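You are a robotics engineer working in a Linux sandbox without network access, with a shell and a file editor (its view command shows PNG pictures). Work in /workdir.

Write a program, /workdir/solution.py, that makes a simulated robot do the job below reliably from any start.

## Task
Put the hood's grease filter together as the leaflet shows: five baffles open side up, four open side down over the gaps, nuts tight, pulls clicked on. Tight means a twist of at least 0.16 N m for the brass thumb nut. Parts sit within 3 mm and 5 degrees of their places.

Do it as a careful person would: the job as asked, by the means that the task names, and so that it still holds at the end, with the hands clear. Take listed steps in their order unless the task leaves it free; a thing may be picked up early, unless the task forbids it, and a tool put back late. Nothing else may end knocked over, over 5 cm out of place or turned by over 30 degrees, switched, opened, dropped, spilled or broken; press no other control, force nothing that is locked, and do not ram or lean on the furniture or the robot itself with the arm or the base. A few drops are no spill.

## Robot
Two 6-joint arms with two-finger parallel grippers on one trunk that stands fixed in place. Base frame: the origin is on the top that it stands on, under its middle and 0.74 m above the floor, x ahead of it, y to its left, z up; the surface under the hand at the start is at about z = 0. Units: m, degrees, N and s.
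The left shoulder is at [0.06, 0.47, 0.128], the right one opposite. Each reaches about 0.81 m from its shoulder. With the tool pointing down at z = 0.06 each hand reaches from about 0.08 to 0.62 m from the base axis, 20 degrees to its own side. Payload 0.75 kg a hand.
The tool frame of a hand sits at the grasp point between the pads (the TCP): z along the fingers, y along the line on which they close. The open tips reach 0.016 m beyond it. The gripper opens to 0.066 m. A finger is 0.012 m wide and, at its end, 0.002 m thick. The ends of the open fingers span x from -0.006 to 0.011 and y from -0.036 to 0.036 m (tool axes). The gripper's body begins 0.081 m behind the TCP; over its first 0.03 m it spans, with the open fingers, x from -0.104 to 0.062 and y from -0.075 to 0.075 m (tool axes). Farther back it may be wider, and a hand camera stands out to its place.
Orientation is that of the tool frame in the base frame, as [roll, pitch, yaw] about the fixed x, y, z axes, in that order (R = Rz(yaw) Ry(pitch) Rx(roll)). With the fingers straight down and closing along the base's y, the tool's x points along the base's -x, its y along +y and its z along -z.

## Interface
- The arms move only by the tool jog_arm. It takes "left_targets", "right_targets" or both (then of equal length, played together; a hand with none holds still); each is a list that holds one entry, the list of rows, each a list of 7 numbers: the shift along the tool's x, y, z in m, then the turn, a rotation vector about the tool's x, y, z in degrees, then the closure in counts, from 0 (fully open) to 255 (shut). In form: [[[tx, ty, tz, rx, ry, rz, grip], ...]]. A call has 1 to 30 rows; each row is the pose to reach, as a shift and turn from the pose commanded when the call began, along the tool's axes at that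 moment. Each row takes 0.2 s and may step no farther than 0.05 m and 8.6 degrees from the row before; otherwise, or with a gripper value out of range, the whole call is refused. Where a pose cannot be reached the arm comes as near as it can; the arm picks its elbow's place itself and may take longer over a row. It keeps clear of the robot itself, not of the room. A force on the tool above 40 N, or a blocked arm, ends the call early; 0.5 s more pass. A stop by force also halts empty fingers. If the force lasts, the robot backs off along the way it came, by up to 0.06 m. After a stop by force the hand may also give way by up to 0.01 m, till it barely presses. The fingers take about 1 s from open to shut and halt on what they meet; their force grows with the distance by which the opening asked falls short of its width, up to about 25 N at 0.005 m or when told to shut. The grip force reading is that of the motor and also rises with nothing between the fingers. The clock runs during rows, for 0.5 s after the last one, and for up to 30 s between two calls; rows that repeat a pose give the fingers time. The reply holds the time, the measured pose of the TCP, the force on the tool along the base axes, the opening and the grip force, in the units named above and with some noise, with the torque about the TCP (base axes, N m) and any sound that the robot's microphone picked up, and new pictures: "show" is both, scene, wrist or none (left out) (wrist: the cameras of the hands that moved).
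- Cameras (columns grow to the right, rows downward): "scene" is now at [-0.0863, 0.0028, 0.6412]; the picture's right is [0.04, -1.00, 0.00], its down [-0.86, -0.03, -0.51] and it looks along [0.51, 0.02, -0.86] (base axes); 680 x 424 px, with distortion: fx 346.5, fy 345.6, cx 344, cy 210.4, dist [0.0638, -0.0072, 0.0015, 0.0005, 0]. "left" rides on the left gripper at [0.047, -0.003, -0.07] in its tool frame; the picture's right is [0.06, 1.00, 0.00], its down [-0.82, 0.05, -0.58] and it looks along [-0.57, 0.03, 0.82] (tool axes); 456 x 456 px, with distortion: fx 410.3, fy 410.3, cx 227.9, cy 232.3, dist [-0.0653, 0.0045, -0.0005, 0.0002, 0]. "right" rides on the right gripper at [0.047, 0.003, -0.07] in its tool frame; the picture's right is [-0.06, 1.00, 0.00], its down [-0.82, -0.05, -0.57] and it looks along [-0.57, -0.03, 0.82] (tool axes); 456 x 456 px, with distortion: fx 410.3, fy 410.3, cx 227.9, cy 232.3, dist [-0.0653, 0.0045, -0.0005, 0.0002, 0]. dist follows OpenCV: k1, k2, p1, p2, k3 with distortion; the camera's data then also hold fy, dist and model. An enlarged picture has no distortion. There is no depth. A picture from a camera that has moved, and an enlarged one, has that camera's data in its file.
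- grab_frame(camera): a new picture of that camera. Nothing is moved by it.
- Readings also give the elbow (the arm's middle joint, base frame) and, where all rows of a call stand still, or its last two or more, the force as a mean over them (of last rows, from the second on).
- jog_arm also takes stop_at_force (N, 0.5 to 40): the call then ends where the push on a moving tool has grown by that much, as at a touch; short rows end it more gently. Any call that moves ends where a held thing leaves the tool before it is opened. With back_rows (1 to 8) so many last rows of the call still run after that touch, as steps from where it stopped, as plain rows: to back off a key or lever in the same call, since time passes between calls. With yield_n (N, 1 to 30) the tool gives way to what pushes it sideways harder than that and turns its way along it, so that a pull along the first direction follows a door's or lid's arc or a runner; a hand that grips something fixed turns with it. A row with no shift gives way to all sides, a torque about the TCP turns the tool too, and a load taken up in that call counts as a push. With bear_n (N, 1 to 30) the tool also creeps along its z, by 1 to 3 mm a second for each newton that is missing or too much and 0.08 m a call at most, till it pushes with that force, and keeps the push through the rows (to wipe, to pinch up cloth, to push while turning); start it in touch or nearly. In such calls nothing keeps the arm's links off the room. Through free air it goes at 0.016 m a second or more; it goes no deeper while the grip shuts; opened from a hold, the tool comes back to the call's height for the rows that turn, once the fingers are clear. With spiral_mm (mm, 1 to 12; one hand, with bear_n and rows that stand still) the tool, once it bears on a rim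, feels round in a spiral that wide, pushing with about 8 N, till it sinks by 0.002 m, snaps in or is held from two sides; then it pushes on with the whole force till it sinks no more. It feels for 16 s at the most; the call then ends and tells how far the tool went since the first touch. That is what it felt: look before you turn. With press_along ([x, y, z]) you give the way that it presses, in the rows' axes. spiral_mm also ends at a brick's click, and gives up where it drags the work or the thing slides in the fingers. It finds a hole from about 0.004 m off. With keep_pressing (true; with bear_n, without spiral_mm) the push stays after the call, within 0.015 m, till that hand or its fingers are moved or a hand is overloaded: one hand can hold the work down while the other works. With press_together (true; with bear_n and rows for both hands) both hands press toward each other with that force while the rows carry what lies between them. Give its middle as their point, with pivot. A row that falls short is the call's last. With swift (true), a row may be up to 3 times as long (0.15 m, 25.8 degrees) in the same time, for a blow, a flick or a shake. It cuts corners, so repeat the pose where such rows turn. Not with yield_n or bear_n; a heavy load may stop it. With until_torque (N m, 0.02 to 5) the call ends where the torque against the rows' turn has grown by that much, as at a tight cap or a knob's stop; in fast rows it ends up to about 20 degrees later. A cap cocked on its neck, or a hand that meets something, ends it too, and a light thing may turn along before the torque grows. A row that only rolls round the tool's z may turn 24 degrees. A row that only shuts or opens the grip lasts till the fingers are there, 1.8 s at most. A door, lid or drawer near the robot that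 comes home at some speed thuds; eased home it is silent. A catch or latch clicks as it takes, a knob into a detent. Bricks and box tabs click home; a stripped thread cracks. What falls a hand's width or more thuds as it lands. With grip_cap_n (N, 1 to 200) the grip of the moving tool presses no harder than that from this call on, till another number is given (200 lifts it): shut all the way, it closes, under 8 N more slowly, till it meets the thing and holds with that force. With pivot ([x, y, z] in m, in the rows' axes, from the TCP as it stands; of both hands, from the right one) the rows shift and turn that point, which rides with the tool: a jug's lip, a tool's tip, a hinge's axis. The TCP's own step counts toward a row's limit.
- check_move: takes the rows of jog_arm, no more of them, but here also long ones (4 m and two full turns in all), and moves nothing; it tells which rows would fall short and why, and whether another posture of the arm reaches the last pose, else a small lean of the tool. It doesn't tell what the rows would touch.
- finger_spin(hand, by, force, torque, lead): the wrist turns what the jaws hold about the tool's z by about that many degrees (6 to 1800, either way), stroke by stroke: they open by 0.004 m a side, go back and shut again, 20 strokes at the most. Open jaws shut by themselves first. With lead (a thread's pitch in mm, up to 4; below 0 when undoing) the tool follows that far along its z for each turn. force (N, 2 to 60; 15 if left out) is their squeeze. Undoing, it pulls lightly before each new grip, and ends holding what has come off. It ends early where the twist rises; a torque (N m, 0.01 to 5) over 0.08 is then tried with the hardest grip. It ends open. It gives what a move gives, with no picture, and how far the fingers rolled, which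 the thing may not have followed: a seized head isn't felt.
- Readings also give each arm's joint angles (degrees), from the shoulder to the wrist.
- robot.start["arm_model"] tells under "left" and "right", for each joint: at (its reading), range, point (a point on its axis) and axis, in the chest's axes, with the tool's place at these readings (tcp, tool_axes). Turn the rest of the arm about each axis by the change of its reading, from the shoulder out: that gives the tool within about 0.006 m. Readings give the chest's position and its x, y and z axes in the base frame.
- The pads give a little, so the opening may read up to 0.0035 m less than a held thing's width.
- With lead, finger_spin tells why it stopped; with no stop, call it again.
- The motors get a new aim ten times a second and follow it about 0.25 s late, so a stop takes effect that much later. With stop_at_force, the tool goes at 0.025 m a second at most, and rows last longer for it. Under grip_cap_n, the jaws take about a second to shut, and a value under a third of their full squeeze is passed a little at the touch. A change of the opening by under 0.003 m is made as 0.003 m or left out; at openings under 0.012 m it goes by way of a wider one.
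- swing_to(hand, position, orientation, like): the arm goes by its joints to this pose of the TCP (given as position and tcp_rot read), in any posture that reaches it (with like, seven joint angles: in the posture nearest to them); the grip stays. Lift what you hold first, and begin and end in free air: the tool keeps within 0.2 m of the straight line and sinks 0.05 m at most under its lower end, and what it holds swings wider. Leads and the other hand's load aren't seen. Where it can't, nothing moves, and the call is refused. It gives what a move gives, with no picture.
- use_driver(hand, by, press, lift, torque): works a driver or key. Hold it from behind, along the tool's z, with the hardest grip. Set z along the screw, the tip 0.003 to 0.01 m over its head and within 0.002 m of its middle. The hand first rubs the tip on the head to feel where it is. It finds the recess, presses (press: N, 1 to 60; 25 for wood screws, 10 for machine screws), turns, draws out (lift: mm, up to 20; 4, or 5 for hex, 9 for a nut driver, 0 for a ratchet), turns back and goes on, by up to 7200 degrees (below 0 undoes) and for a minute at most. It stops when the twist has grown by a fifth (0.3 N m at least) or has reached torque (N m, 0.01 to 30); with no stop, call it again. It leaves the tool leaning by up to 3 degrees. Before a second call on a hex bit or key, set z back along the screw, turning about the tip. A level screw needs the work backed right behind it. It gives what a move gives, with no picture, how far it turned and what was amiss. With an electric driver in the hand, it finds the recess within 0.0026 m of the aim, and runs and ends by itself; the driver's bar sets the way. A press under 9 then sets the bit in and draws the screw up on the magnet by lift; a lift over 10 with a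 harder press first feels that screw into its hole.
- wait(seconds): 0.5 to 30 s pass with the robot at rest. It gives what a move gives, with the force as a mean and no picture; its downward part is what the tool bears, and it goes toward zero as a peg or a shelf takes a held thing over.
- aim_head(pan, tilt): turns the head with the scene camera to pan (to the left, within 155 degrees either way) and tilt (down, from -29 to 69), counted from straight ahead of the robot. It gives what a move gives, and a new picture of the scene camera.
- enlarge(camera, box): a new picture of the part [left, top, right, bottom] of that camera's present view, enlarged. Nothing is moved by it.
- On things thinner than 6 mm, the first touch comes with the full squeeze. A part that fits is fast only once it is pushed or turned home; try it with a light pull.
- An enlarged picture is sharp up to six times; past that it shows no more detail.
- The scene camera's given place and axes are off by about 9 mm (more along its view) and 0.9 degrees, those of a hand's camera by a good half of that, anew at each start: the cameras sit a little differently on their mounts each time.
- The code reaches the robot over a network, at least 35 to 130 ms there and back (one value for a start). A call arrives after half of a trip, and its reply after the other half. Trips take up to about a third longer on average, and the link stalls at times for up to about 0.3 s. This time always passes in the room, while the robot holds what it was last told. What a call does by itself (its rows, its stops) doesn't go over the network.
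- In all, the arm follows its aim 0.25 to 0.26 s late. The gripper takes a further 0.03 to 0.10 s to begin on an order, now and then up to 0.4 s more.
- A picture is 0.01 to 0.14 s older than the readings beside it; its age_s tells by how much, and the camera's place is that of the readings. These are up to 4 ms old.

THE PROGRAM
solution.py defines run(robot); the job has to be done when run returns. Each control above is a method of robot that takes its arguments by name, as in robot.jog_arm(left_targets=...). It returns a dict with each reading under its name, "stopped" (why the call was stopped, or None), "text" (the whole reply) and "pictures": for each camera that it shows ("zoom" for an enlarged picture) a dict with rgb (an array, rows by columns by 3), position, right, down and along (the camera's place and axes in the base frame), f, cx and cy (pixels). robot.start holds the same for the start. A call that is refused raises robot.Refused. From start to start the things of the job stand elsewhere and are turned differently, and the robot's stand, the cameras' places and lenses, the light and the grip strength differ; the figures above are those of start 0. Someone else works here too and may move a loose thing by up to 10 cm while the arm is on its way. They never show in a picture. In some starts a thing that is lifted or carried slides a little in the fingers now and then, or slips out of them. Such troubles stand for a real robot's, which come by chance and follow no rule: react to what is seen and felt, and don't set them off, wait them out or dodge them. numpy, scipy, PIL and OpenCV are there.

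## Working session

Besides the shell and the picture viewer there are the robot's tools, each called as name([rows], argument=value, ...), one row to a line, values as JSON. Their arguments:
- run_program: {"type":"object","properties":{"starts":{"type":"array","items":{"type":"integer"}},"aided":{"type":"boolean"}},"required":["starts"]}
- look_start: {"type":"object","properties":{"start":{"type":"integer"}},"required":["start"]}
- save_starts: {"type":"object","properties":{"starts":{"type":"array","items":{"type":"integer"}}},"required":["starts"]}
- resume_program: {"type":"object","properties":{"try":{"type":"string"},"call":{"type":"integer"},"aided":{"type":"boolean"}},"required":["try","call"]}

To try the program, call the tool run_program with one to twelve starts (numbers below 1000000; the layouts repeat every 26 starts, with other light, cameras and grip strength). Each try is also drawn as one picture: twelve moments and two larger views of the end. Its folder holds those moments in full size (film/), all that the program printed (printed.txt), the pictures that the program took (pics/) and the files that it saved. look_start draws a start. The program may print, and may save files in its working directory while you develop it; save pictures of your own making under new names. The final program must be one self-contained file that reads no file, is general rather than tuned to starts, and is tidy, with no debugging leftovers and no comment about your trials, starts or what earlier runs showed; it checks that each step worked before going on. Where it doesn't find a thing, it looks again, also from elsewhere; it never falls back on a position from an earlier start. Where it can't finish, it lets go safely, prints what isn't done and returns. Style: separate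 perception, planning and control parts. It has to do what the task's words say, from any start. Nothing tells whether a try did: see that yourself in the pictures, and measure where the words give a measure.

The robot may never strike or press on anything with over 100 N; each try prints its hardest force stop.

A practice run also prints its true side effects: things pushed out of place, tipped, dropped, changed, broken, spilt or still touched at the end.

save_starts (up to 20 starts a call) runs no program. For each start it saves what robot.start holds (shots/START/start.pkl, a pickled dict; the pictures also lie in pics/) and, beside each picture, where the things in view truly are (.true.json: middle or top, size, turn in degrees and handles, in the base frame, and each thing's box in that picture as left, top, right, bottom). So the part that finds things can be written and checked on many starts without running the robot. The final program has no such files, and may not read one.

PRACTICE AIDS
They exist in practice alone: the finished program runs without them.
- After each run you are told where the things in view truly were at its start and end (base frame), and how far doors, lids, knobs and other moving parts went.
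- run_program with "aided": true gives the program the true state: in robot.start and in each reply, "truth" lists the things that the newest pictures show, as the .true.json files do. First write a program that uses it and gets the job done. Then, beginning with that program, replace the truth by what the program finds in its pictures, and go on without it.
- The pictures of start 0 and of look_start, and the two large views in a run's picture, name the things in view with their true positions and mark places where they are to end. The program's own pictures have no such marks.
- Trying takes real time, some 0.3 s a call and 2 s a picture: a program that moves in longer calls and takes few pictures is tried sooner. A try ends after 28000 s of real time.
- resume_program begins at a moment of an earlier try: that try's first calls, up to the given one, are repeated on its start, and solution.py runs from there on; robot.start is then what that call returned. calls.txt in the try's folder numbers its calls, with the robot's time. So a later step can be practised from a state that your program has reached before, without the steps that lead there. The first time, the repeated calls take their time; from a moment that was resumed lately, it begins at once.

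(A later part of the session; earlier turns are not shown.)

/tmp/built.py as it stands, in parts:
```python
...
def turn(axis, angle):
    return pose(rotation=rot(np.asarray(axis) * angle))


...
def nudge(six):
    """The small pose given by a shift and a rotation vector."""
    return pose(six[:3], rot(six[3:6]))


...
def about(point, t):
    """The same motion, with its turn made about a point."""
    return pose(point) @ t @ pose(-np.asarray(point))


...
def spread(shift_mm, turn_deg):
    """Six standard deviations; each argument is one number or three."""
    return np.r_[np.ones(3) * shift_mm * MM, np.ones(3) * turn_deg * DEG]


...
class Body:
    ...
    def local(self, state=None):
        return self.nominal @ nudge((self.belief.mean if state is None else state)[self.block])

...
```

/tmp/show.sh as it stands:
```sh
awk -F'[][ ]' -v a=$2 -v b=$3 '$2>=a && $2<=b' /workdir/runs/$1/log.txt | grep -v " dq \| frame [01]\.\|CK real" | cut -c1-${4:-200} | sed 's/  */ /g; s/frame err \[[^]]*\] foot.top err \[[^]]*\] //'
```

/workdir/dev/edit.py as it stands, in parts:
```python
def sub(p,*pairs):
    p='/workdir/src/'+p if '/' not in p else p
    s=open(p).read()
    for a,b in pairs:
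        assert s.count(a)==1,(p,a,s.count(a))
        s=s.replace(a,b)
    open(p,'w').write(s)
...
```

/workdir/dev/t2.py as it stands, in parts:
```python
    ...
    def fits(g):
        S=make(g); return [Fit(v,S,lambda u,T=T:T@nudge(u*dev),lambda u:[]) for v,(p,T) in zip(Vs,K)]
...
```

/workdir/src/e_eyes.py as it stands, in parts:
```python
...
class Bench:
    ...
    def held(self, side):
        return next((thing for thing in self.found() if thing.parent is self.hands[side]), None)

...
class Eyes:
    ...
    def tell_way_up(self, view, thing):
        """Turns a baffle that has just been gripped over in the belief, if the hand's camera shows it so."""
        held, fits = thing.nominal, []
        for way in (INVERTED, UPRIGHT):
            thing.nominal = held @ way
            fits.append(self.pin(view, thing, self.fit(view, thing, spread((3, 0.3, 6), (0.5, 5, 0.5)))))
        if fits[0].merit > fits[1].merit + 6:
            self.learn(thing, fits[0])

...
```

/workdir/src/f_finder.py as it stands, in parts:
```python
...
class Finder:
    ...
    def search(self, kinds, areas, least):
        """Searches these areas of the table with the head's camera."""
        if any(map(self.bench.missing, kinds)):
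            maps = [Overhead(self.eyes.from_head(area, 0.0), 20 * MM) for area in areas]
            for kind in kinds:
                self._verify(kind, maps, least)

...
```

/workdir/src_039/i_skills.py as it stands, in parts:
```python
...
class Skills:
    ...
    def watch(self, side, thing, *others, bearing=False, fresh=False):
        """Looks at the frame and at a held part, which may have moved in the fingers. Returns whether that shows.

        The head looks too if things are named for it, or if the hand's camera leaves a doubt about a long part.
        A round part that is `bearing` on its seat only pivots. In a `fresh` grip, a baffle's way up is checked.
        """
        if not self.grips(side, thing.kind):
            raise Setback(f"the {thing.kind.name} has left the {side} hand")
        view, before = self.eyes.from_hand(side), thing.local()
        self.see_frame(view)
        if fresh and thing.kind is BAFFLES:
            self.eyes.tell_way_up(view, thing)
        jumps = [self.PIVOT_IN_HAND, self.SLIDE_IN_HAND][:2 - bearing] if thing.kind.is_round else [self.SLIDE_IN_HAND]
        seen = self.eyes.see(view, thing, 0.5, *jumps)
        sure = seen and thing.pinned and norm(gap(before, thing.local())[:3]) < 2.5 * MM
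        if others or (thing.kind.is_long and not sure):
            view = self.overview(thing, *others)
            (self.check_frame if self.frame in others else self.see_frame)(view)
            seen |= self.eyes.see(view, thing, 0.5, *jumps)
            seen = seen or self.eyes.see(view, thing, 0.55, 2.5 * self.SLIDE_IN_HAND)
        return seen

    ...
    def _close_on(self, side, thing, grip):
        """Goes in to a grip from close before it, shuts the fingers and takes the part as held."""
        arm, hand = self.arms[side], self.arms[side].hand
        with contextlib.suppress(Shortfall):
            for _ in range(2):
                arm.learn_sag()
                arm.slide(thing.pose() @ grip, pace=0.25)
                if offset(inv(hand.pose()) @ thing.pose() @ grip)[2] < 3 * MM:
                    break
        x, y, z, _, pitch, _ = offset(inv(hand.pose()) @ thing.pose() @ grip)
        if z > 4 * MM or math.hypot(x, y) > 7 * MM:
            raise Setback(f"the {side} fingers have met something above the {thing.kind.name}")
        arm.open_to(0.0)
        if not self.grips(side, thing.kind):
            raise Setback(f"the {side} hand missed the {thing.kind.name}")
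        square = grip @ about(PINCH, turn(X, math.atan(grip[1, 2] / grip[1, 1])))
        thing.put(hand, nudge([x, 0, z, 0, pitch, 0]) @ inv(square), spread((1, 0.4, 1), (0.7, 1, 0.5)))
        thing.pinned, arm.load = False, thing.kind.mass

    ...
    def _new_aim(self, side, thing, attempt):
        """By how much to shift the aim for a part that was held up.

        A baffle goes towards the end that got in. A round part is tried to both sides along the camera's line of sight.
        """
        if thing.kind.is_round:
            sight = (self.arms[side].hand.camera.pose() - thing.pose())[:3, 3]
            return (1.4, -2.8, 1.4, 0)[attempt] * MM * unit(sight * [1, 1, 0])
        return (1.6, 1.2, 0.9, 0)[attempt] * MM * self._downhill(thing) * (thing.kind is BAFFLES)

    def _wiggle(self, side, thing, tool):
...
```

```bash
cd /workdir; cat src/g_planner.py
```

```text
# ======================================================================================
# Planning
# ======================================================================================

OTHER = dict(zip(SIDES, SIDES[::-1]))
HOPELESS = 1000.0
WIDE_PLAY, NARROW_PLAY = 14 * MM, 8 * MM


class Setback(Exception):
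    """A step didn't work out. The job goes on from what is seen afterwards."""


class Shortfall(Setback):
    """The robot didn't let an arm go all the way."""


Manner = collections.namedtuple("Manner", "slant lift play cost")
Pick = collections.namedtuple("Pick", "seat thing side tool place play")

PLACING = [Manner(0, 0, NARROW_PLAY, 0)]
PICKING = [Manner(slant * DEG, 0, WIDE_PLAY, (slant / 10) ** 2) for slant in (0, -7, 7, -14, 14)]
CRAMPED = [Manner(wide.slant, lift * MM, NARROW_PLAY, wide.cost + 5 + lift) for wide in PICKING for lift in (0, 3)]


class Holds:
    """For one arm and a part at one pose, the cheapest way to hold it with each of some grips.

    `cost` is per grip. `tool` is the tool's pose for it, `place` the one of the part's equivalent poses that goes
    with it, and `play` tells how much wider than the part the fingers open. A part that is picked up may be taken
    at a slant, since it turns as the fingers shut, and where room is short with less play or higher up.
    """

    def __init__(self, hand, kind, place, grips, relief, manners=PLACING, most_tilt=40 * DEG):
        places = place @ kind.symmetries
        changes = np.array([about(PINCH, turn(X, manner.slant)) @ shift(z=-manner.lift) for manner in manners])
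        _, _, plays, extras = np.array(manners).T
        tools = places[:, None] @ grips[:, None, None] @ changes
        tilt = np.arccos(np.clip(-tools[..., 2, 2], -1, 1))
        cost = np.where(tilt <= most_tilt, (tilt / (24 * DEG)) ** 2 + extras, HOPELESS)
        cost[cost < HOPELESS] += self._strain(hand, tools[cost < HOPELESS])
        for play in set(plays):
            chosen = (cost < HOPELESS) & (plays == play)
            cost[chosen] += hindrance(relief, tools[chosen], kind.width + play)
        rows = np.arange(len(grips))
        spin, manner = np.unravel_index(cost.reshape(len(grips), -1).argmin(axis=1), cost.shape[1:])
        self.tool, self.place, self.play = tools[rows, spin, manner], places[spin], plays[manner]
        self.cost = cost[rows, spin, manner] + (kind.mass * 9.81 * grips[:, 0, 3] / 0.04) ** 2

    @staticmethod
    def _strain(hand, tools):
        """The cost of joints near their ends at these poses, above them and on the way in."""
        leeway = np.minimum(hand.leeway(tools), hand.leeway(shift(z=0.03) @ tools))
        leeway[:, 2] += 3 * DEG * (leeway[:, 2] > 0)
        leeway = np.minimum(leeway.min(axis=1), np.delete(hand.leeway(tools @ shift(z=-0.06)), 2, axis=1).min(axis=1))
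        joints = hand.joints_for(tools)
        stretch = 0.5 * ((40 * DEG - joints[:, 2]) / (24 * DEG)).clip(0) ** 2
        cost = 0.6 * (1 - leeway / (6 * DEG)).clip(0) + 0.03 * np.abs(joints[:, 5]) + stretch
        for k in np.flatnonzero((joints[:, 2] > 122 * DEG) & (leeway > 0)):
            cost[k] += crowding(hand.linkage, joints[k])
        return np.where(leeway > 0, cost, HOPELESS)


def crowding(linkage, joints):
    """The cost of a folded arm with the hand near its own base, which the robot doesn't let it come close to."""
    points = carry(linkage.tool(joints), HAND_CORNERS) - linkage.shoulder
    room = (np.hypot(points[:, 0], points[:, 1]) + (points[:, 2] - 0.05).clip(0)).min()
    return 0.3 * max(0.0, 120 - room / MM) + 0.5 * max(0.0, joints[2] / DEG - 143)


def hindrance(relief, tools, opening):
    """The cost of coming close to other things with the hand at each of these poses."""
    probes = hand_probes(round(opening / MM))
    points = carry(tools, probes) - np.outer(probes[:, 2] < -45 * MM, Z * 8 * MM)
    tight, roomy = relief.headroom(points), relief.headroom(points, roomy=True)
    return np.where(tight > -2.5 * MM, 0.5 * (0.5 - tight / MM).clip(0) + 1.0 * (roomy < -2.5 * MM), HOPELESS)


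def can_share(kind, grips, others):
    """Whether two hands can hold a part together, for each grip, each other grip and each of the part's symmetries.

    They come from opposite sides, with the fingers apart or crossed.
    """
    first, second = grips[:, None, None], (kind.symmetries @ others[:, None])[None]
    facing, along = ((first[..., :3, k] * second[..., :3, k]).sum(axis=-1) for k in (2, 1))
    apart = np.linalg.norm(carry(first, [PINCH]) - carry(second, [PINCH]), axis=-1)[..., 0]
    return (facing < -0.45) & ((apart > 28 * MM) | (np.abs(along) < 0.15))


class Ways:
    """The costs of getting a part of one kind to a seat: directly, from hand to hand, or set down in between."""

    HANDOVER, RELAY = 4.0, 3.0

    def __init__(self, bench, kind, grips):
        self.bench, self.kind, self.grips, self.relief = bench, kind, grips, bench.relief()
        self.sharing = np.where(can_share(kind, grips, grips).any(axis=2), self.HANDOVER, HOPELESS)
        if kind.is_round:
            self.sharing += 2 + 3 * (1 + np.outer(grips[:, 2, 2], grips[:, 2, 2]))
        self.places = self._free_places()
        self.spots = [(self.holds(place, self.relief), self.holds(place, self.relief, manners=PICKING))
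                      for place in self.places]

    def holds(self, place, relief, **options):
        return {side: Holds(hand, self.kind, place, self.grips, relief, **options)
                for side, hand in self.bench.hands.items()}

    def _free_places(self):
        """Poses on level, empty spots: some between the arms, and some before each of them."""
        kind, chosen = self.kind, []
        half = np.abs(kind.shape.corners[:, :2]).max(axis=0) + np.array([12, 26 if kind is EDGEWISE else 12]) * MM
        footprint = box(np.linspace(-1, 1, math.ceil(half[0] / (4 * MM))), np.linspace(-1, 1, 7), (0,)) * [*half, 0]
        yaws = [0] if kind.is_round else [0, math.pi / 2]
        places = np.array([flat(x, y, 0, yaw) for x in np.arange(0.11, 0.46, 0.012)
                           for y in np.arange(-0.42, 0.42, 0.012) for yaw in yaws])
        heights = self.relief.under(carry(places, footprint))
        places[:, 2, 3] = heights.max(axis=1)
        free = (np.ptp(heights, axis=1) < MM) & (places[:, 2, 3] < 11 * MM)
        free &= (np.abs(carry(inv(self.bench.frame.pose()), places[:, :3, 3])[:, :2]) > 0.14).any(axis=1)
        places = places[free]
        for anchor in [(0.22, 0.0)] * (6 if kind.is_round else 2) + [(0.3, 0.27), (0.3, -0.27)]:
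            if len(places):
                chosen.append(places[np.linalg.norm(places[:, :2, 3] - anchor, axis=1).argmin()])
                places = places[np.linalg.norm(places[:, :2, 3] - chosen[-1][:2, 3], axis=1) > 0.03]
        return [kind.resting(lay, *place[:3, 3], heading(place)) for place in chosen for lay in kind.lays]

    def _unseen(self, hand):
        """The cost of grips with which the hand's camera sees neither end of the part."""
        ends = carry(np.linalg.inv(self.grips @ hand.camera.nominal), self.kind.ends)
        return 2.0 * ~(np.abs(ends[..., 1]) < 0.5 * ends[..., 2]).any(axis=1)

    def cheapest(self, seat):
        """For each side and grip, what it costs to go on to a seat, or for a baffle on its side to be put down."""
        if self.kind is EDGEWISE:
            return [np.min([puts[side].cost for puts, _ in self.spots], axis=0, initial=HOPELESS) for side in SIDES]
        options, _ = self.to(seat)
        return [options[side].min(axis=0) for side in SIDES]

    def to(self, seat):
        """For each side and grip, what it costs to go on directly, by the other hand, and by way of each spot."""
        at_seat = self.holds(self.bench.frame.pose() @ seat.above(0), self.relief, most_tilt=32 * DEG)
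        direct = {side: 1.5 * at_seat[side].cost + self._unseen(hand) for side, hand in self.bench.hands.items()}
        best = direct
        for _ in range(3):
            onward = [self.RELAY + min((picks[side].cost + best[side]).min() for side in SIDES)
                      for _, picks in self.spots]
            options = {side: np.array([direct[side], (self.sharing + best[OTHER[side]]).min(axis=1),
                                       *(puts[side].cost + rest for (puts, _), rest in zip(self.spots, onward))])
                       for side in SIDES}
            best = {side: options[side].min(axis=0) for side in SIDES}
        return options, at_seat


class Planner:
    """Chooses which part goes where, by which hand and way."""

    EASY_REACH = 0.56

    def __init__(self, bench):
        self.bench, self.hands = bench, bench.hands
        self.random = np.random.default_rng(0)
        self.meeting_poses = np.array([pose(self.random.uniform((0.18, -0.1, 0.16), (0.36, 0.1, 0.28)), rotation)
                                       for rotation in Rotation.random(8000, random_state=0).as_matrix()])

    def _whim(self, thing, count):
        """Random costs that grow with a thing's setbacks, so that what failed isn't simply repeated."""
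        return self.random.random(count) * thing.setbacks

    def _on_frame(self, thing):
        points = carry(inv(self.bench.frame.pose()) @ thing.pose(), thing.shape.corners)
        return bool((np.abs(points[:, :2]) < 0.125).all(axis=1).any())

    def next_pick(self, kind, seats, later_seats):
        """The seat to fill next, the part of this kind for it and how to pick that up; or None if there is no way.

        The parts are shared out over the seats of later steps too. One that lies loose on the frame goes first.
        """
        things, wanted = self.bench.loose(kind), seats + [seat for seat in later_seats if seat.kind is kind]
        if not things:
            return None
        ways = Ways(self.bench, kind, kind.grips)
        onward = np.array([ways.cheapest(seat) for seat in wanted])
        picks = [ways.holds(thing.pose(), self.bench.relief([thing]), manners=PICKING + CRAMPED) for thing in things]
        taking = np.array([[holds[side].cost + self._whim(thing, len(kind.grips)) + thing.setbacks for side in SIDES]
                           for thing, holds in zip(things, picks)])
        total = (taking[:, None] + onward[None]).reshape(len(things), len(wanted), -1)
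        cheapest = total.min(axis=2).clip(max=HOPELESS)
        rank = cheapest + 100
        rank[linear_sum_assignment(cheapest + 100 * (np.arange(len(wanted)) >= len(seats)))] -= 100
        rank[list(map(self._on_frame, things))] -= 200
        i, j = np.unravel_index(rank[:, :len(seats)].argmin(), (len(things), len(seats)))
        if cheapest[i, j] >= HOPELESS:
            return None
        side, grip = divmod(int(total[i, j].argmin()), len(kind.grips))
        holds = picks[i][SIDES[side]]
        return Pick(wanted[j], things[i], SIDES[side], holds.tool[grip], holds.place[grip], holds.play[grip])

    def next_move(self, side, thing, seat):
        """What to do with a held part: ("seat", its pose there), ("pass", meeting) or ("set down", its pose)."""
        kind, grip = thing.kind, inv(thing.local())
        ways = Ways(self.bench, kind, np.array([*kind.grips, grip]))
        options, at_seat = ways.to(seat)
        costs = options[side][:, -1]
        costs[2:] = np.minimum(costs[2:], [HOPELESS / 2 + puts[side].cost[-1] for puts, _ in ways.spots])
        for choice in np.argsort(costs):
            if costs[choice] >= HOPELESS:
                break
            if choice == 0:
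                return "seat", at_seat[side].place[-1]
            if choice > 1:
                return "set down", ways.spots[choice - 2][0][side].place[-1]
            taking = (ways.sharing[-1] + options[OTHER[side]].min(axis=0))[:-1]
            grips = [kind.grips[k] for k in np.argsort(taking)[:12] if taking[k] < HOPELESS]
            meeting = self._meeting(side, thing, grips)
            if meeting:
                return "pass", meeting
        raise Setback(f"there is no way on with the {kind.name} in the {side} hand")

    def spot(self, side, thing):
        """The pose at which a held part is most easily let go: on the table, or just over it if the fingers need it."""
        ways = Ways(self.bench, thing.kind, inv(thing.local())[None])
        for height, most_tilt in (0, 40), (5, 50), (12, 70):
            options = [ways.holds(shift(z=height * MM) @ place, ways.relief, most_tilt=most_tilt * DEG)[side]
                       for place in ways.places]
            best = min(options, key=lambda holds: holds.cost[0], default=None)
            if best and best.cost[0] < HOPELESS:
                return best.place[0]
        raise Setback(f"there is no place to set the {thing.kind.name} down")

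    def _meeting(self, side, thing, grips):
        """For passing a part on: the giver's tool pose, a symmetry of the part and the taker's grip; or None."""
        kind, held, relief = thing.kind, inv(thing.local()), self.bench.relief()
        giver, taker = self.hands[side], self.hands[OTHER[side]]
        probes = hand_probes(round((kind.width + WIDE_PLAY) / MM))
        for grip in grips:
            found = []
            for spin in kind.symmetries[can_share(kind, held[None], grip[None])[0, 0]]:
                between_hands = inv(held) @ spin @ grip
                points = carry(between_hands, probes)
                finger_room = fingers(round(kind.width / MM)).distance(points).min()
                if finger_room < 2.5 * MM or GRIPPER.distance(points).min() < 12.5 * MM:
                    continue
                giving, taking = self.meeting_poses, self.meeting_poses @ between_hands
                leeway = np.min([hand.leeway(tools @ shift(z=-back)).min(axis=1) for back in (0, 0.08)
                                 for hand, tools in ((giver, giving), (taker, taking))], axis=0)
                effort = sum(np.abs(hand.joints_for(tools)[:, [3, 5]]).sum(axis=1)
                             for hand, tools in ((giver, giving), (taker, taking)))
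                cost = 3 * (1 - leeway / (20 * DEG)).clip(0) + 0.25 * effort + 8 * giving[:, 2, 3]
                for k in np.argsort(np.where(leeway > 4 * DEG, cost, np.inf))[:min(40, (leeway > 4 * DEG).sum())]:
                    points = np.vstack([carry(giving[k], probes), carry(taking[k], probes),
                                        carry(giving[k] @ thing.local(), kind.shape.corners)])
                    if relief.headroom(points, roomy=True) > 0.04:
                        found.append((cost[k], giving[k], spin, grip))
                        break
            if found:
                return min(found, key=lambda option: option[0])[1:]
        return None

    def _longest_reach(self, frame_pose):
        """How far from a shoulder the farthest stud is, for the arms that can turn to it."""
        above_studs = box((-121, 121), (-100, 100), (60,)) * MM
        tools = frame_pose @ np.array([pose(stud, rot(Y * math.pi)) for stud in above_studs])
        return np.min([np.linalg.norm((tools[:, :3, 3] - hand.linkage.shoulder)[:, :2], axis=1)
                       + (hand.leeway(tools)[:, 0] < 2.5 * DEG) for hand in self.hands.values()], axis=0).max()

    def frame_pull(self):
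        """How to draw the frame closer, so that all studs are in easy reach: side, grip and shift; or None."""
        start, relief = self.bench.frame.pose(), self.bench.relief([self.bench.frame])
        footprint = box(np.linspace(-0.136, 0.136, 70), np.linspace(-0.144, 0.144, 70), (0,))
        at_start = {side: Holds(hand, FRAMES, start, FRAMES.grips, relief).cost for side, hand in self.hands.items()}
        best, plan = max(self._longest_reach(start), self.EASY_REACH), None
        for (k, grip), way in itertools.product(enumerate(FRAMES.grips), np.arange(40, 9, -5) * MM):
            direction = unit(start[:3, :3] @ carry(grip, [PINCH])[0] * [1, 1, 0])
            end = pose(direction * way) @ start
            if relief.under(carry(pose(direction * 12 * MM) @ end, footprint)).max() > 0:
                continue
            for side, hand in self.hands.items():
                effort = at_start[side][k] + Holds(hand, FRAMES, end, grip[None], relief).cost[0]
                cost = max(self._longest_reach(end), self.EASY_REACH) + 0.1 * way + MM * effort
                if cost < best:
                    best, plan = cost, (side, grip, direction * way)
        return plan

    def upright_hand(self, point, opening, without):
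        """The side that comes down on a point most nearly upright, and the range of roll that is free there."""
        relief, options = self.bench.relief(without), []
        for side, hand in self.hands.items():
            joints = hand.joints_for(hand.upright(point))
            rolls = np.arange(-168, 169, 6) * DEG
            tools = np.array([hand.links(np.r_[joints[:5], roll])[2] for roll in rolls])
            free = (hindrance(relief, tools, opening) < HOPELESS) & (hand.linkage.leeway(joints)[:5].min() > 0)
            if free.any():
                index = np.flatnonzero(free)
                run = rolls[max(np.split(index, np.flatnonzero(np.diff(index) > 1) + 1), key=len)]
                merit = -tools[0, 2, 2] + 1e-4 * len(run) + 0.01 * min(joints[2], 1.0)
                options.append((merit, side, (run[0], run[-1])))
        if not options:
            raise Setback("neither hand can come down on the place")
        return max(options)[1:]

    def viewpoint(self, side, point, distance, yaws, lean):
        """A tool pose at which the hand's camera looks at a point, or at the nearest place that it can."""
        hand = self.hands[side]
        tools = np.array([turn(Z, yaw) @ turn(Y, math.pi + lean) for yaw in yaws])
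        cameras = tools @ hand.camera.nominal
        ideal = point - distance * cameras[:, :3, 2] - cameras[:, :3, 3]
        home = np.array([0.27, 0.6 * hand.linkage.shoulder[1], ideal[0, 2]])
        tools = np.array([pose(at + share * (home - at), tool)
                          for share in np.linspace(0, 1, 30) for at, tool in zip(ideal, tools)])
        clear = self.bench.relief().headroom(carry(tools, hand_probes(66)), roomy=True) > 0.04
        return tools[np.argmax(clear & (hand.leeway(tools).min(axis=1) > 3 * DEG))]

    def path(self, side, start, goal):
        """Joint angles that lead from start to goal clear of the things, the leaflet and the other arm."""
        hand, other = self.hands[side], self.hands[OTHER[side]]
        relief, probes = self.bench.relief(), hand_probes(round(hand.opening / MM))[::2]
        solids = other.solids(other.joints)
        if held := self.bench.held(side):
            probes = np.vstack([probes, carry(held.local(), held.shape.skin(15 * MM))])
        if held := self.bench.held(other.side):
            solids.append((held.shape, held.pose()))

        def room(joints):
            points = carry(hand.links(joints)[2], probes)
            from_solids = (shape.distance(carry(inv(at), points)).min() for shape, at in solids)
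            return min(relief.headroom(points, roomy=True), *from_solids)

        def stretch(a, b):
            count = 2 + int(np.abs((b - a) * [1, 1, 1, 0.5, 0.5, 0.35]).max() / (1.5 * DEG))
            return list(np.linspace(a, b, count)[1:])

        needed = min(25 * MM, room(start) - 2 * MM, room(goal) - 2 * MM)
        for attempt in range(400):
            scatter = min(attempt, 100) * 0.008 * np.array([0.6, 0.5, 0.7, 1, 1, 2])
            via = (start + goal) / 2 + self.random.normal(size=6) * scatter
            via = via.clip(hand.linkage.lowest, hand.linkage.highest) if attempt else via
            path = stretch(start, via) + stretch(via, goal)
            if all(room(path[k]) >= needed for k in self.random.permutation(len(path))):
                return path
        raise Setback(f"there is no free way for the {side} arm")
```

```bash
cd /workdir; cat > /tmp/sl.py <<'EOF'
import glob,re,collections
D=collections.defaultdict(list)
for f in sorted(glob.glob('/workdir/runs/03[3-9]_*/log.txt')):
    p=None
    for l in open(f):
        m=re.search(r'PICK (.*?) play.*tilt ([\d.]+)\) grip \[(.*?)\]',l)
        if m: p=(re.search('baffle|bar|nut|pull',m.group(1)).group(0),[float(x) for x in m.group(3).split()],float(m.group(2)),f.split('/')[-2],l.split()[0][1:])
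        if 'MOVE' in l: p=None
        m=re.search(r'open . 0 -> ([\d.]+)',l)
        if m and p:
            k,g,t,run,c=p; p=None
            if k in('baffle','bar'):
                s=abs(g[3]); s=min(s,abs(180-s)); D[k,round(s/7)*7 if s<20 else 'x',t>90].append((float(m.group(1)),run,c))
for k in sorted(D,key=str):
    v=sorted(D[k]); print(k,len(v),[x[0] for x in v[:3]],'med',v[len(v)//2][0],v[-6:])
EOF
python3 /tmp/sl.py; grep -n "BAFFLE\|PINCH" src/b_models.py src/a_geometry.py
```

```text
('baffle', 0, False) 118 [0.0, 0.0, 0.0] med 31.1 [(31.5, '035_start126', '383'), (31.5, '037_start131', '100'), (31.5, '037_start141', '111'), (31.5, '037_start142', '136'), (31.6, '037_start134', '133'), (31.7, '037_start155', '153')]
('baffle', 0, True) 157 [0.0, 0.0, 31.0] med 31.5 [(31.7, '039_start207', '171'), (31.7, '039_start207', '207'), (31.7, '039_start207', '246'), (31.7, '039_start207', '270'), (31.7, '039_start207', '309'), (32.5, '039_start190', '196')]
('baffle', 14, False) 3 [0.0, 0.0, 32.9] med 0.0 [(0.0, '037_start139', '388'), (0.0, '037_start142', '368'), (32.9, '039_start202', '241')]
('baffle', 7, False) 7 [0.0, 31.2, 31.6] med 31.6 [(31.2, '037_start141', '473'), (31.6, '037_start139', '103'), (31.6, '037_start139', '180'), (32.2, '039_start202', '290'), (32.3, '035_start113', '127'), (32.3, '039_start184', '158')]
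('bar', 0, False) 42 [35.3, 35.3, 35.3] med 35.4 [(35.5, '039_start202', '478'), (35.6, '035_start122', '537'), (35.6, '035_start122', '567'), (35.6, '039_start207', '386'), (35.7, '037_start134', '452'), (35.7, '037_start134', '481')]
src/b_models.py:31:BAFFLE = Shape(baffle_solids())
src/b_models.py:32:BAFFLE_ON_SIDE = Shape(carry(turn(X, math.pi / 2), solid) for solid in baffle_solids())
src/b_models.py:54:PINCH = np.array([FINGER_MIDDLE, 0, FINGER_TIP - 6 * MM])
src/b_models.py:123:BAFFLES = Kind("baffle", 9, BAFFLE, HALF_TURNS, ROLLS, both_ends(105), [(210, 32)], width=32, mass=0.05, lays=ROLLS[:2],
src/b_models.py:126:EDGEWISE = Kind("baffle", 0, BAFFLE_ON_SIDE, [UPRIGHT, turn(Y, math.pi)], ROLLS, both_ends(105), [(210, 14)], width=14,
src/b_models.py:137:KINDS = (FRAMES, LEAFLETS, BARS, MATS, BAFFLES, NUTS, PULLS)
src/b_models.py:168:    return [[Seat("lower baffle", BAFFLES, (0, y, 11), UPRIGHT, 24, 9) for y in range(-96, 97, 48)],
src/b_models.py:169:            [Seat("upper baffle", BAFFLES, (0, y, 17), INVERTED, 19, 3.5) for y in range(-72, 73, 48)],
```

```bash
cd /workdir; sh /tmp/show.sh 039_start184 158 185 150 | grep -v "cands\|slid\|misfit"; echo; sh /tmp/show.sh 039_start202 281 312 150 | grep -v "cands\|slid\|misfit\|try"
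```

```text
[158 281s] ok w baffle 0.74/p0.75 ext 89 u 1.6 [ 0.6 -0.3 0.3 0. -0.3 0. ] of 0.74/30 (#0)
[158 281s] ok H baffle 0.92/p0.00 ext 55 u 0.8 [-0. -0.1 -0.1 0. -0. 0. ] of 0.92/29 (#0)
[158 281s] ok w baffle 0.72/p0.58 ext 90 u 0.8 [ 1.7 -0.4 0.6 -0.1 -1.5 -0. ] of 0.72/30 (#0)
[158 281s] ok H baffle 0.93/p0.00 ext 50 u 0.6 [ 0.1 -0.1 -0.2 0.2 -0.1 -0. ] of 0.93/27 (#0)
[158 281s] ok H baffle 0.90/p0.00 ext 54 u 0.6 [ 0.3 -0.8 1.6 1.3 -1.1 0.1] of 0.90/28 (#0)
[158 281s] ok w baffle 0.72/p0.64 ext 92 u 1.3 [ 1.7 0.4 -1.4 -0.7 -0.2 0. ] of 0.72/30 (#0)
[158 281s] TRUTH baffle err [-0.2 -0.4 0.3] true rel [ 0. 48. 11.] yaw -89.0 -89.0 tilt 0
[158 281s] PICK lower baffle play 14 [ 0. -48.] right (91 -199 7.0 yaw 89.9 tilt 0.0) grip [-13.3 -1.5 13.4 7. -10. 0.6] 1.5s
[162 294s] try baffle (91 -199 7.0 yaw 89.9 tilt 0.0)
[162 294s] ok w baffle 0.86/p0.92 ext 86 u 0.2 [-0.1 -0.5 0.2 -0. 0. -0.2] of 0.86/41 0.61/9 0.90/20 (#0)
[164 297s] ok w baffle 0.81/p0.96 ext 91 u 0.8 [-0.8 -0.1 -0.1 0. 0.1 -0. ] of 0.81/38 0.81/39 (#0)
[166 300s] open r 0 -> 32.3 [ 1. -0. 6.] [ 1.5 1.2 0.4 0.2 -0.1 -0.1]
[168 303s] ok w baffle 0.83/p0.97 ext 87 u 1.8 [ 0.6 -0.2 1.1 -0.8 -0.1 -0.3] of 0.77/13 0.84/40 0.83/37 0.83/39 (#2)
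[168 303s] TRUTH baffle err [-1.2 1.5 1.9] true rel [-237. -253. 90.] yaw 1.0 -89.0 tilt 6
[168 303s] MOVE seat right (330 6 11.0 yaw 0.9 tilt 0.1) held [-13.2 -0.1 13.4 0.8 -9.9 0.2] 0.4s
[170 307s] ok w baffle 0.76/p0.95 ext 88 u 1.7 [ 0.4 0.1 -0. 0. 0.1 0. ] of 0.76/31 0.80/36 (#0)
[170 307s] TRUTH baffle err [-0.5 0.7 -0.1] true rel [ 3. -50. 87.] yaw -88.0 -89.0 tilt 0
[172 310s] ok w baffle 0.76/p0.87 ext 88 u 0.6 [ 0.3 0. -0. -0.1 0.1 -0. ] of 0.76/33 0.77/34 (#0)
[173 310s] ok H baffle 0.85/p0.92 ext 59 u 1.8 [-0.1 -0.3 0.2 0. 0. 0.1] of 0.85/25 (#0)
[173 310s] TRUTH baffle err [-0.1 0. 0.3] true rel [ 3. -49. 38.] yaw -89.0 -89.0 tilt 0
[175 313s] ok w baffle 0.76/p0.80 ext 88 u 0.6 [ 0.1 -0. -0. -0.1 -0. -0. ] of 0.76/34 0.78/30 0.77/34 (#0)
[175 313s] TRUTH baffle err [-0.1 -0.1 0.1] true rel [ 1. -48. 40.] yaw -89.0 -89.0 tilt 0
[177 316s] ok w baffle 0.77/p0.92 ext 89 u 0.6 [ 0.4 -0.1 0.8 0.2 -1.7 -0.1] of 0.58/15 0.58/10 0.70/24 0.77/29 (#3)
[177 316s] TRUTH baffle err [1.8 0.3 0.1] true rel [ 3. -47. 31.] yaw -89.0 -89.0 tilt 3
[179 318s] ok w baffle 0.80/p0.83 ext 89 u 0.9 [-0.2 0. 0.1 0.1 -0.1 -0. ] of 0.80/37 0.81/38 (#0)
[179 318s] TRUTH baffle err [ 1.1 0.5 -0.1] true rel [ 1. -48. 55.] yaw -89.0 -89.0 tilt 2
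[181 320s] ok w baffle 0.79/p0.89 ext 90 u 0.6 [ 0.1 0. -0. 0. -0. 0. ] of 0.79/36 0.80/37 (#0)
[182 320s] ok H baffle 0.86/p0.87 ext 60 u 2.6 [-1.4 -0.2 0.1 -0. -0.2 0.1] of 0.86/24 (#0)
[182 320s] TRUTH baffle err [-0.2 -0. 0.1] true rel [ -3. -46. 40.] yaw -89.0 -89.0 tilt 1
[184 323s] ok w baffle 0.78/p0.90 ext 89 u 0.4 [ 0.1 0. -0. 0. -0. 0. ] of 0.78/36 0.78/35 (#0)
[184 323s] TRUTH baffle err [ 0.5 -0.1 0.9] true rel [ -1. -47. 41.] yaw -89.0 -89.0 tilt 0

[281 577s] NO H baffle 0.39/p0.47 ext 82 u 1.5 [-0.5 0.7 -4.1 -0. 4.5 0.2] of 0.34/-4 0.39/-0 (#1)
[281 577s] TRUTH baffle err [ 3.3 -1.2 -7.1] true rel [ 2. -345. 36.] yaw -90.0 -92.0 tilt
[283 581s] open r 40 -> 40.1 [1. 0. 2.] [-0.5 -0.7 -0.2 0. -0.1 -0.4]
[287 588s] ok H baffle 0.93/p0.93 ext 96 u 0.7 [-0.1 -0. -0.2 -0. 0. -0. ] of 0.93/52 (#0)
[288 588s] ok H pull 0.94 ext 69 u 1.0 [-0.1 0. 0. 0.3 0.5 -0. ] of 0.94/38 (#0)
[290 588s] ok H baffle 0.78/p0.87 ext 127 u 0.8 [10.6 -0.4 0.1 -0. -0. 0.4] of 0.78/50 0.56/17 0.58/18 (#0)
[290 588s] PICK lower baffle play 14 [ 0. -96.] right (336 -286 16.0 yaw 0.4 tilt 0.0) grip [-28.3 -1.5 13.4 7. -10. 0.6] 1.3s
[292 598s] ok w baffle 0.66/p0.71 ext 87 u 0.9 [-0.1 -0.7 0.8 0. -0.1 -0.3] of 0.66/23 0.66/24 0.57/9 0.67/17 (#1)
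[294 601s] ok w baffle 0.72/p0.66 ext 93 u 0.6 [ 0.6 0.2 0. -0. -0. 0.1] of 0.72/32 0.72/26 0.72/31 (#0)
[294 601s] ok w baffle 0.88/p0.79 ext 43 u 1.5 [-0.2 0.5 0.4 -0. -0.1 0.2] of 0.88/20 0.88/16 (#0)
[296 606s] open r 0 -> 32.2 [-1. -2. 5.] [ 0.5 0.4 0.2 0. -0. -0.1]
[298 608s] ok w baffle 0.73/p0.82 ext 90 u 2.5 [ 0. -0.5 0.8 -1. -0.4 -0.8] of 0.62/7 0.73/6 0.73/29 0.73/27 0.73/29 (#3)
[298 608s] TRUTH baffle err [-0.2 -0.4 -0.2] true rel [ 1. -343. 90.] yaw -89.0 -92.0 tilt 6
[298 608s] MOVE seat right (331 -38 10.9 yaw -1.6 tilt 0.1) held [-27.8 -0.1 13.6 1. -9.6 0.6] 0.5s
[300 612s] ok w baffle 0.73/p0.78 ext 90 u 0.8 [ 0. 0. -0. -0.2 -0. 0. ] of 0.73/31 0.74/27 0.74/32 (#0)
[300 612s] TRUTH baffle err [-0. -0.1 1.7] true rel [ -3. -97. 87.] yaw -91.0 -92.0 tilt 1
[302 615s] ok w baffle 0.75/p0.82 ext 91 u 0.5 [ 0.1 0. 0. -0.1 0. -0. ] of 0.75/33 0.76/34 (#0)
[303 615s] ok H baffle 0.97/p0.98 ext 54 u 0.9 [-0.2 -0.1 0. -0. -0. 0. ] of 0.97/31 (#0)
[303 615s] TRUTH baffle err [-0.7 0.2 0.7] true rel [ -2. -97. 37.] yaw -92.0 -92.0 tilt 0
[305 618s] ok w baffle 0.72/p0.61 ext 91 u 0.4 [-0. 0. 0. -0. 0. -0.] of 0.72/31 0.70/23 0.68/27 (#0)
[305 618s] TRUTH baffle err [-1.2 0.2 0.8] true rel [ -3. -96. 37.] yaw -92.0 -92.0 tilt 0
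[307 620s] ok w baffle 0.78/p0.80 ext 91 u 0.3 [ 0. 0. 0. -0. 0. 0.] of 0.78/36 0.78/31 0.78/36 (#0)
[307 620s] TRUTH baffle err [-1.2 -0.3 1.2] true rel [ -1. -96. 38.] yaw -92.0 -92.0 tilt 0
[309 623s] ok w baffle 0.75/p0.75 ext 90 u 0.5 [ 0. 0. 1. 0.1 -1.9 -0.1] of 0.55/14 0.60/13 0.75/33 0.72/22 (#2)
[309 623s] TRUTH baffle err [-1.1 -0.1 0.6] true rel [ 0. -95. 31.] yaw -92.0 -92.0 tilt 3
[311 626s] ok w baffle 0.80/p0.93 ext 90 u 0.8 [ 0. 0. 0.1 0. -0. 0. ] of 0.80/37 0.79/36 (#0)
[311 626s] TRUTH baffle err [-1.2 0.3 0.8] true rel [ -1. -97. 57.] yaw -92.0 -92.0 tilt 2
```

```bash
cd /workdir/dev; cat > /tmp/x.py <<'EOF'
from edit import *
sub('e_eyes.py',('''        if fits[0].merit > fits[1].merit + 6:''','''        if fits[0].merit > max(fits[1].merit, 10) + 6:'''))
sub('i_skills.py',('''        square = grip @ about(PINCH, turn(X, math.atan(grip[1, 2] / grip[1, 1])))
        thing.put(hand, nudge([x, 0, z, 0, pitch, 0]) @ inv(square), spread((1, 0.4, 1), (0.7, 1, 0.5)))
''','''        slant = math.atan(grip[1, 2] / grip[1, 1])
        kept = 0.5 * slant * (thing.kind.is_long and abs(slant) > 10 * DEG)
        turned = grip @ about(PINCH, turn(X, slant - kept))
        doubt = spread((1, 0.4, 1), (0.7 + abs(kept) / DEG, 1, 0.5))
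        thing.put(hand, nudge([x, 0, z, 0, pitch, 0]) @ inv(turned), doubt)
'''),('''        """Goes in to a grip from close before it, shuts the fingers and takes the part as held."""
''','''        """Goes in to a grip from close before it, shuts the fingers and takes the part as held.

        The fingers turn a part square to themselves, though a long one may keep some of a steep slant.
        """
'''),('''        jumps = [self.PIVOT_IN_HAND, self.SLIDE_IN_HAND][:2 - bearing] if thing.kind.is_round else [self.SLIDE_IN_HAND]
''','''        if thing.kind.is_round:
            jumps = [self.PIVOT_IN_HAND, self.SLIDE_IN_HAND][:2 - bearing]
        else:
            jumps = [self.SLIDE_IN_HAND + spread(0, (0.7 * abs(thing.local()[1, 2]) / DEG, 0, 0))]
'''))
sub('g_planner.py',('''(slant / 10) ** 2) for slant in (0, -7, 7, -14, 14)]''','''abs(slant / 9) ** 3) for slant in (0, -7, 7, -14, 14)]'''))
EOF
PYTHONPATH=. python3 /tmp/x.py; cd ..; grep -n "def spread" -A6 src/*.py; sh /tmp/show.sh 039_start196 300 350 170 | grep -v "slid\|misfit" | cut -c1-170
```

```text
src/a_geometry.py:122:def spread(shift_mm, turn_deg):
src/a_geometry.py-123-    """Six standard deviations; each argument is one number or three."""
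src/a_geometry.py-124-    return np.r_[np.ones(3) * shift_mm * MM, np.ones(3) * turn_deg * DEG]
src/a_geometry.py-125-
src/a_geometry.py-126-
src/a_geometry.py-127-def box(x, y, z):
src/a_geometry.py-128-    return np.array(list(itertools.product(x, y, z)), float)
[300 519s] ok w baffle 0.93/p0.95 ext 38 u 0.2 [-0. -0. -0. -0. -0. -0.] of 0.93/21 (#0)
[300 519s] TRUTH baffle err [-0.7 0.1 0.2] true rel [ 0. 24. 29.] yaw 90.0 -90.0 tilt 179
[302 522s] ok w baffle 0.91/p0.91 ext 38 u 0.2 [-0. -0. 0. -0. -0. -0.] of 0.91/20 (#0)
[302 522s] TRUTH baffle err [-0.6 -0.1 0.2] true rel [ 0. 24. 17.] yaw 90.0 -90.0 tilt 179
[303 524s] open l 40 -> 40.1 [-2. 3. 1.] [-1.4 0.3 1. -0.2 0. 0. ]
[306 525s] ok w baffle 0.94/p0.99 ext 39 u 0.3 [ 0. 0.1 0. 0. 0. -0. ] of 0.94/22 (#0)
[306 525s] ok H baffle 0.86/p0.95 ext 61 u 0.2 [-0. -0. 0. -0. -0. -0.] of 0.86/30 (#0)
[306 525s] ok w baffle 0.91/p0.00 ext 26 u 1.0 [-0. 0.8 4.8 0.3 -1.8 0.4] of 0.91/13 (#0)
[306 525s] ok H baffle 0.90/p0.00 ext 26 u 1.1 [-0. -0.1 0.8 -0.9 -0.7 -0.1] of 0.90/13 (#0)
[306 525s] ok H baffle 0.93/p0.90 ext 62 u 1.3 [-1. 0.7 1.8 -4.6 -0.1 0.1] of 0.93/33 (#0)
[306 525s] ok w baffle 0.93/p0.00 ext 22 u 1.2 [-1.8 0.2 3.2 0.4 -0.3 -0. ] of 0.93/11 (#0)
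[306 525s] TRUTH baffle err [ 0.1 0.1 -0. ] true rel [ 0. 24. 17.] yaw 90.0 -90.0 tilt 180
[306 525s] PICK upper baffle play 14 [ 0. -72.] right (331 -127 16.4 yaw -179.8 tilt 180.0) grip [ -4. 0. -13. 0. 180. 0.] 0.8s
[309 537s] try baffle (331 -127 16.4 yaw -179.8 tilt 180.0)
[309 537s] ok w baffle 0.93/p0.97 ext 30 u 0.1 [-0.4 0.2 0.1 0. 0. 0.1] of 0.93/17 0.21/-14 (#0)
[311 541s] ok w baffle 0.99/p0.98 ext 43 u 0.6 [ 0.2 0.3 0.1 0. -0. -0. ] of 0.99/26 (#0)
[313 544s] open r 0 -> 31.5 [2. 1. 7.] [-0.8 0. 1. 0.1 0.1 0.2]
[315 546s] ok w baffle 0.97/p0.98 ext 40 u 0.9 [-0.1 0.2 -0.6 0.1 -0.5 0.1] of 0.34/-5 0.96/23 0.97/23 (#2)
[315 546s] TRUTH baffle err [0.3 0.3 0. ] true rel [ -5. -177. 90.] yaw 90.0 -90.0 tilt 180
[315 546s] MOVE seat right (336 -22 16.9 yaw 179.9 tilt 179.9) held [ -3.1 -0.2 -14.2 -0.2 -179.7 0.1] 0.5s
[317 549s] ok w baffle 0.92/p0.96 ext 40 u 0.6 [ 0.2 -0. 0.1 -0. -0.1 0. ] of 0.92/22 (#0)
[317 549s] TRUTH baffle err [0. 0.4 0. ] true rel [ -1. -73. 92.] yaw 90.0 -90.0 tilt 179
[319 552s] ok w baffle 0.81/p0.62 ext 41 u 0.3 [ 0.1 0. -0. -0. -0. 0. ] of 0.81/18 0.81/12 0.81/18 (#0)
[320 552s] ok H baffle 0.83/p0.89 ext 63 u 1.3 [-0.1 -0.2 -0. -0. 0. -0.1] of 0.83/27 0.89/32 (#0)
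[320 552s] TRUTH baffle err [ 0.3 0.7 -0.1] true rel [ -2. -73. 39.] yaw 90.0 -90.0 tilt 179
[322 555s] ok w baffle 0.69/p0.57 ext 41 u 0.3 [ 0. 0. -0. 0. 0. 0.] of 0.69/13 0.77/4 0.69/13 (#0)
[322 555s] TRUTH baffle err [-0. 0.9 -0.4] true rel [ 1. -72. 42.] yaw 90.0 -90.0 tilt 180
[324 557s] ok w baffle 0.66/p0.51 ext 41 u 0.3 [ 0. 0. -0. -0. -0. 0.] of 0.66/11 0.77/4 0.66/11 (#0)
[324 557s] TRUTH baffle err [0.8 0.8 0. ] true rel [ 0. -73. 42.] yaw 89.0 -90.0 tilt 180
[326 559s] ok w baffle 0.73/p0.55 ext 41 u 0.2 [ 0. 0. -0. 0. -0. 0.] of 0.73/14 0.78/5 0.73/14 (#0)
[326 559s] TRUTH baffle err [ 0.5 0.1 -0.2] true rel [ -1. -72. 42.] yaw 90.0 -90.0 tilt 179
[328 562s] ok w baffle 0.90/p0.97 ext 41 u 0.2 [ 0. 0. -0. 0. 0. 0.] of 0.90/21 (#0)
[328 562s] TRUTH baffle err [ 0.1 0.3 -0.3] true rel [ -1. -72. 28.] yaw 90.0 -90.0 tilt 179
[330 564s] ok w baffle 0.85/p0.83 ext 41 u 0.2 [-0. 0. 0. -0. -0. 0.] of 0.85/19 0.83/18 (#0)
[330 564s] TRUTH baffle err [-0.3 0.1 -0.3] true rel [ -1. -72. 17.] yaw 90.0 -90.0 tilt 180
[331 566s] open r 40 -> 40.5 [ 0. -0. 1.] [-0.6 0.1 0.4 0.2 -0. 0. ]
[334 568s] ok w baffle 0.91/p0.99 ext 42 u 0.4 [-0.2 -0.1 -0. -0. -0. -0.1] of 0.91/22 (#0)
[334 568s] ok H baffle 0.84/p0.97 ext 52 u 0.6 [ 0.2 -0.1 0. 0. -0.1 -0. ] of 0.84/24 (#0)
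[334 568s] ok w baffle 0.85/p0.00 ext 23 u 0.7 [-0. 0.2 2.9 0.1 -1.7 0.2] of 0.85/10 (#0)
[334 568s] ok H baffle 0.72/p0.00 ext 25 u 1.6 [-0.2 -0.3 -0.9 -1. 0.7 -0.2] of 0.72/7 (#0)
[334 568s] ok H baffle 0.87/p0.89 ext 46 u 0.6 [-1.2 -0.3 2.4 -0.7 -0.2 -0.1] of 0.87/22 (#0)
[334 568s] ok w baffle 0.85/p0.00 ext 27 u 0.5 [ 0.7 0.2 -1.6 -0.3 -0.1 -0. ] of 0.85/13 (#0)
[334 568s] TRUTH baffle err [-0.1 -0.2 -0. ] true rel [ 0. -72. 17.] yaw 90.0 -90.0 tilt 180
[334 568s] SETBACK no baffle is to be seen that can be taken and brought to its seat
[339 578s] cands baffle 0.57(324 516 0) 0.56(360 517 0) 0.53(307 516 0) 0.51(348 159 0) 0.50(349 126 0) 0.49(499 444 90) 0.48(499 363 90) 0.46(324 219 0) 0.46(414 219 0
[340 578s] try baffle (322 514 16.0 yaw 0.0 tilt 0.0)
[340 578s] ok H baffle 0.89/p0.90 ext 78 u 0.7 [ 7.7 -0.5 -0.2 0. 0. -0.2] of 0.57/19 0.55/18 0.89/40 (#2)
[340 578s] PICK upper baffle play 14 [ 0. -24.] left (329 514 16.1 yaw -179.8 tilt 180.0) grip [ -4. 0. -13. 0. 180. 0.] 0.6s
[342 584s] try baffle (329 514 16.1 yaw -179.8 tilt 180.0)
[342 584s] ok w baffle 0.98/p0.98 ext 38 u 0.1 [-0.5 -0.1 -0.1 -0. -0. -0. ] of 0.98/23 0.30/-7 (#0)
[344 587s] ok w baffle 0.97/p0.95 ext 41 u 0.6 [-0.1 -0.3 -0.1 -0. -0. -0. ] of 0.97/24 (#0)
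[346 590s] open l 0 -> 31.5 [2. 1. 5.] [-2.1 -0.2 -0.4 0.2 0. 0.5]
[348 592s] ok w baffle 0.94/p0.93 ext 39 u 1.0 [-0. 0.1 0.1 0.1 -0.6 0.4] of 0.32/-8 0.92/21 0.94/21 (#2)
[348 592s] TRUTH baffle err [-1.4 0.4 -0.4] true rel [ -4. 464. 92.] yaw 90.0 -90.0 tilt 180
[348 592s] MOVE seat left (336 26 17.0 yaw 179.9 tilt 179.9) held [ -2.7 -0.1 -13.4 -0.6 -179.6 0.1] 0.5s
[350 597s] ok w baffle 0.91/p0.95 ext 39 u 0.6 [ 0.1 0. -0.2 0. 0.1 0. ] of 0.91/21 (#0)
[350 597s] TRUTH baffle err [-0.3 0.9 0. ] true rel [ 1. -24. 91.] yaw 90.0 -90.0 tilt 179
```

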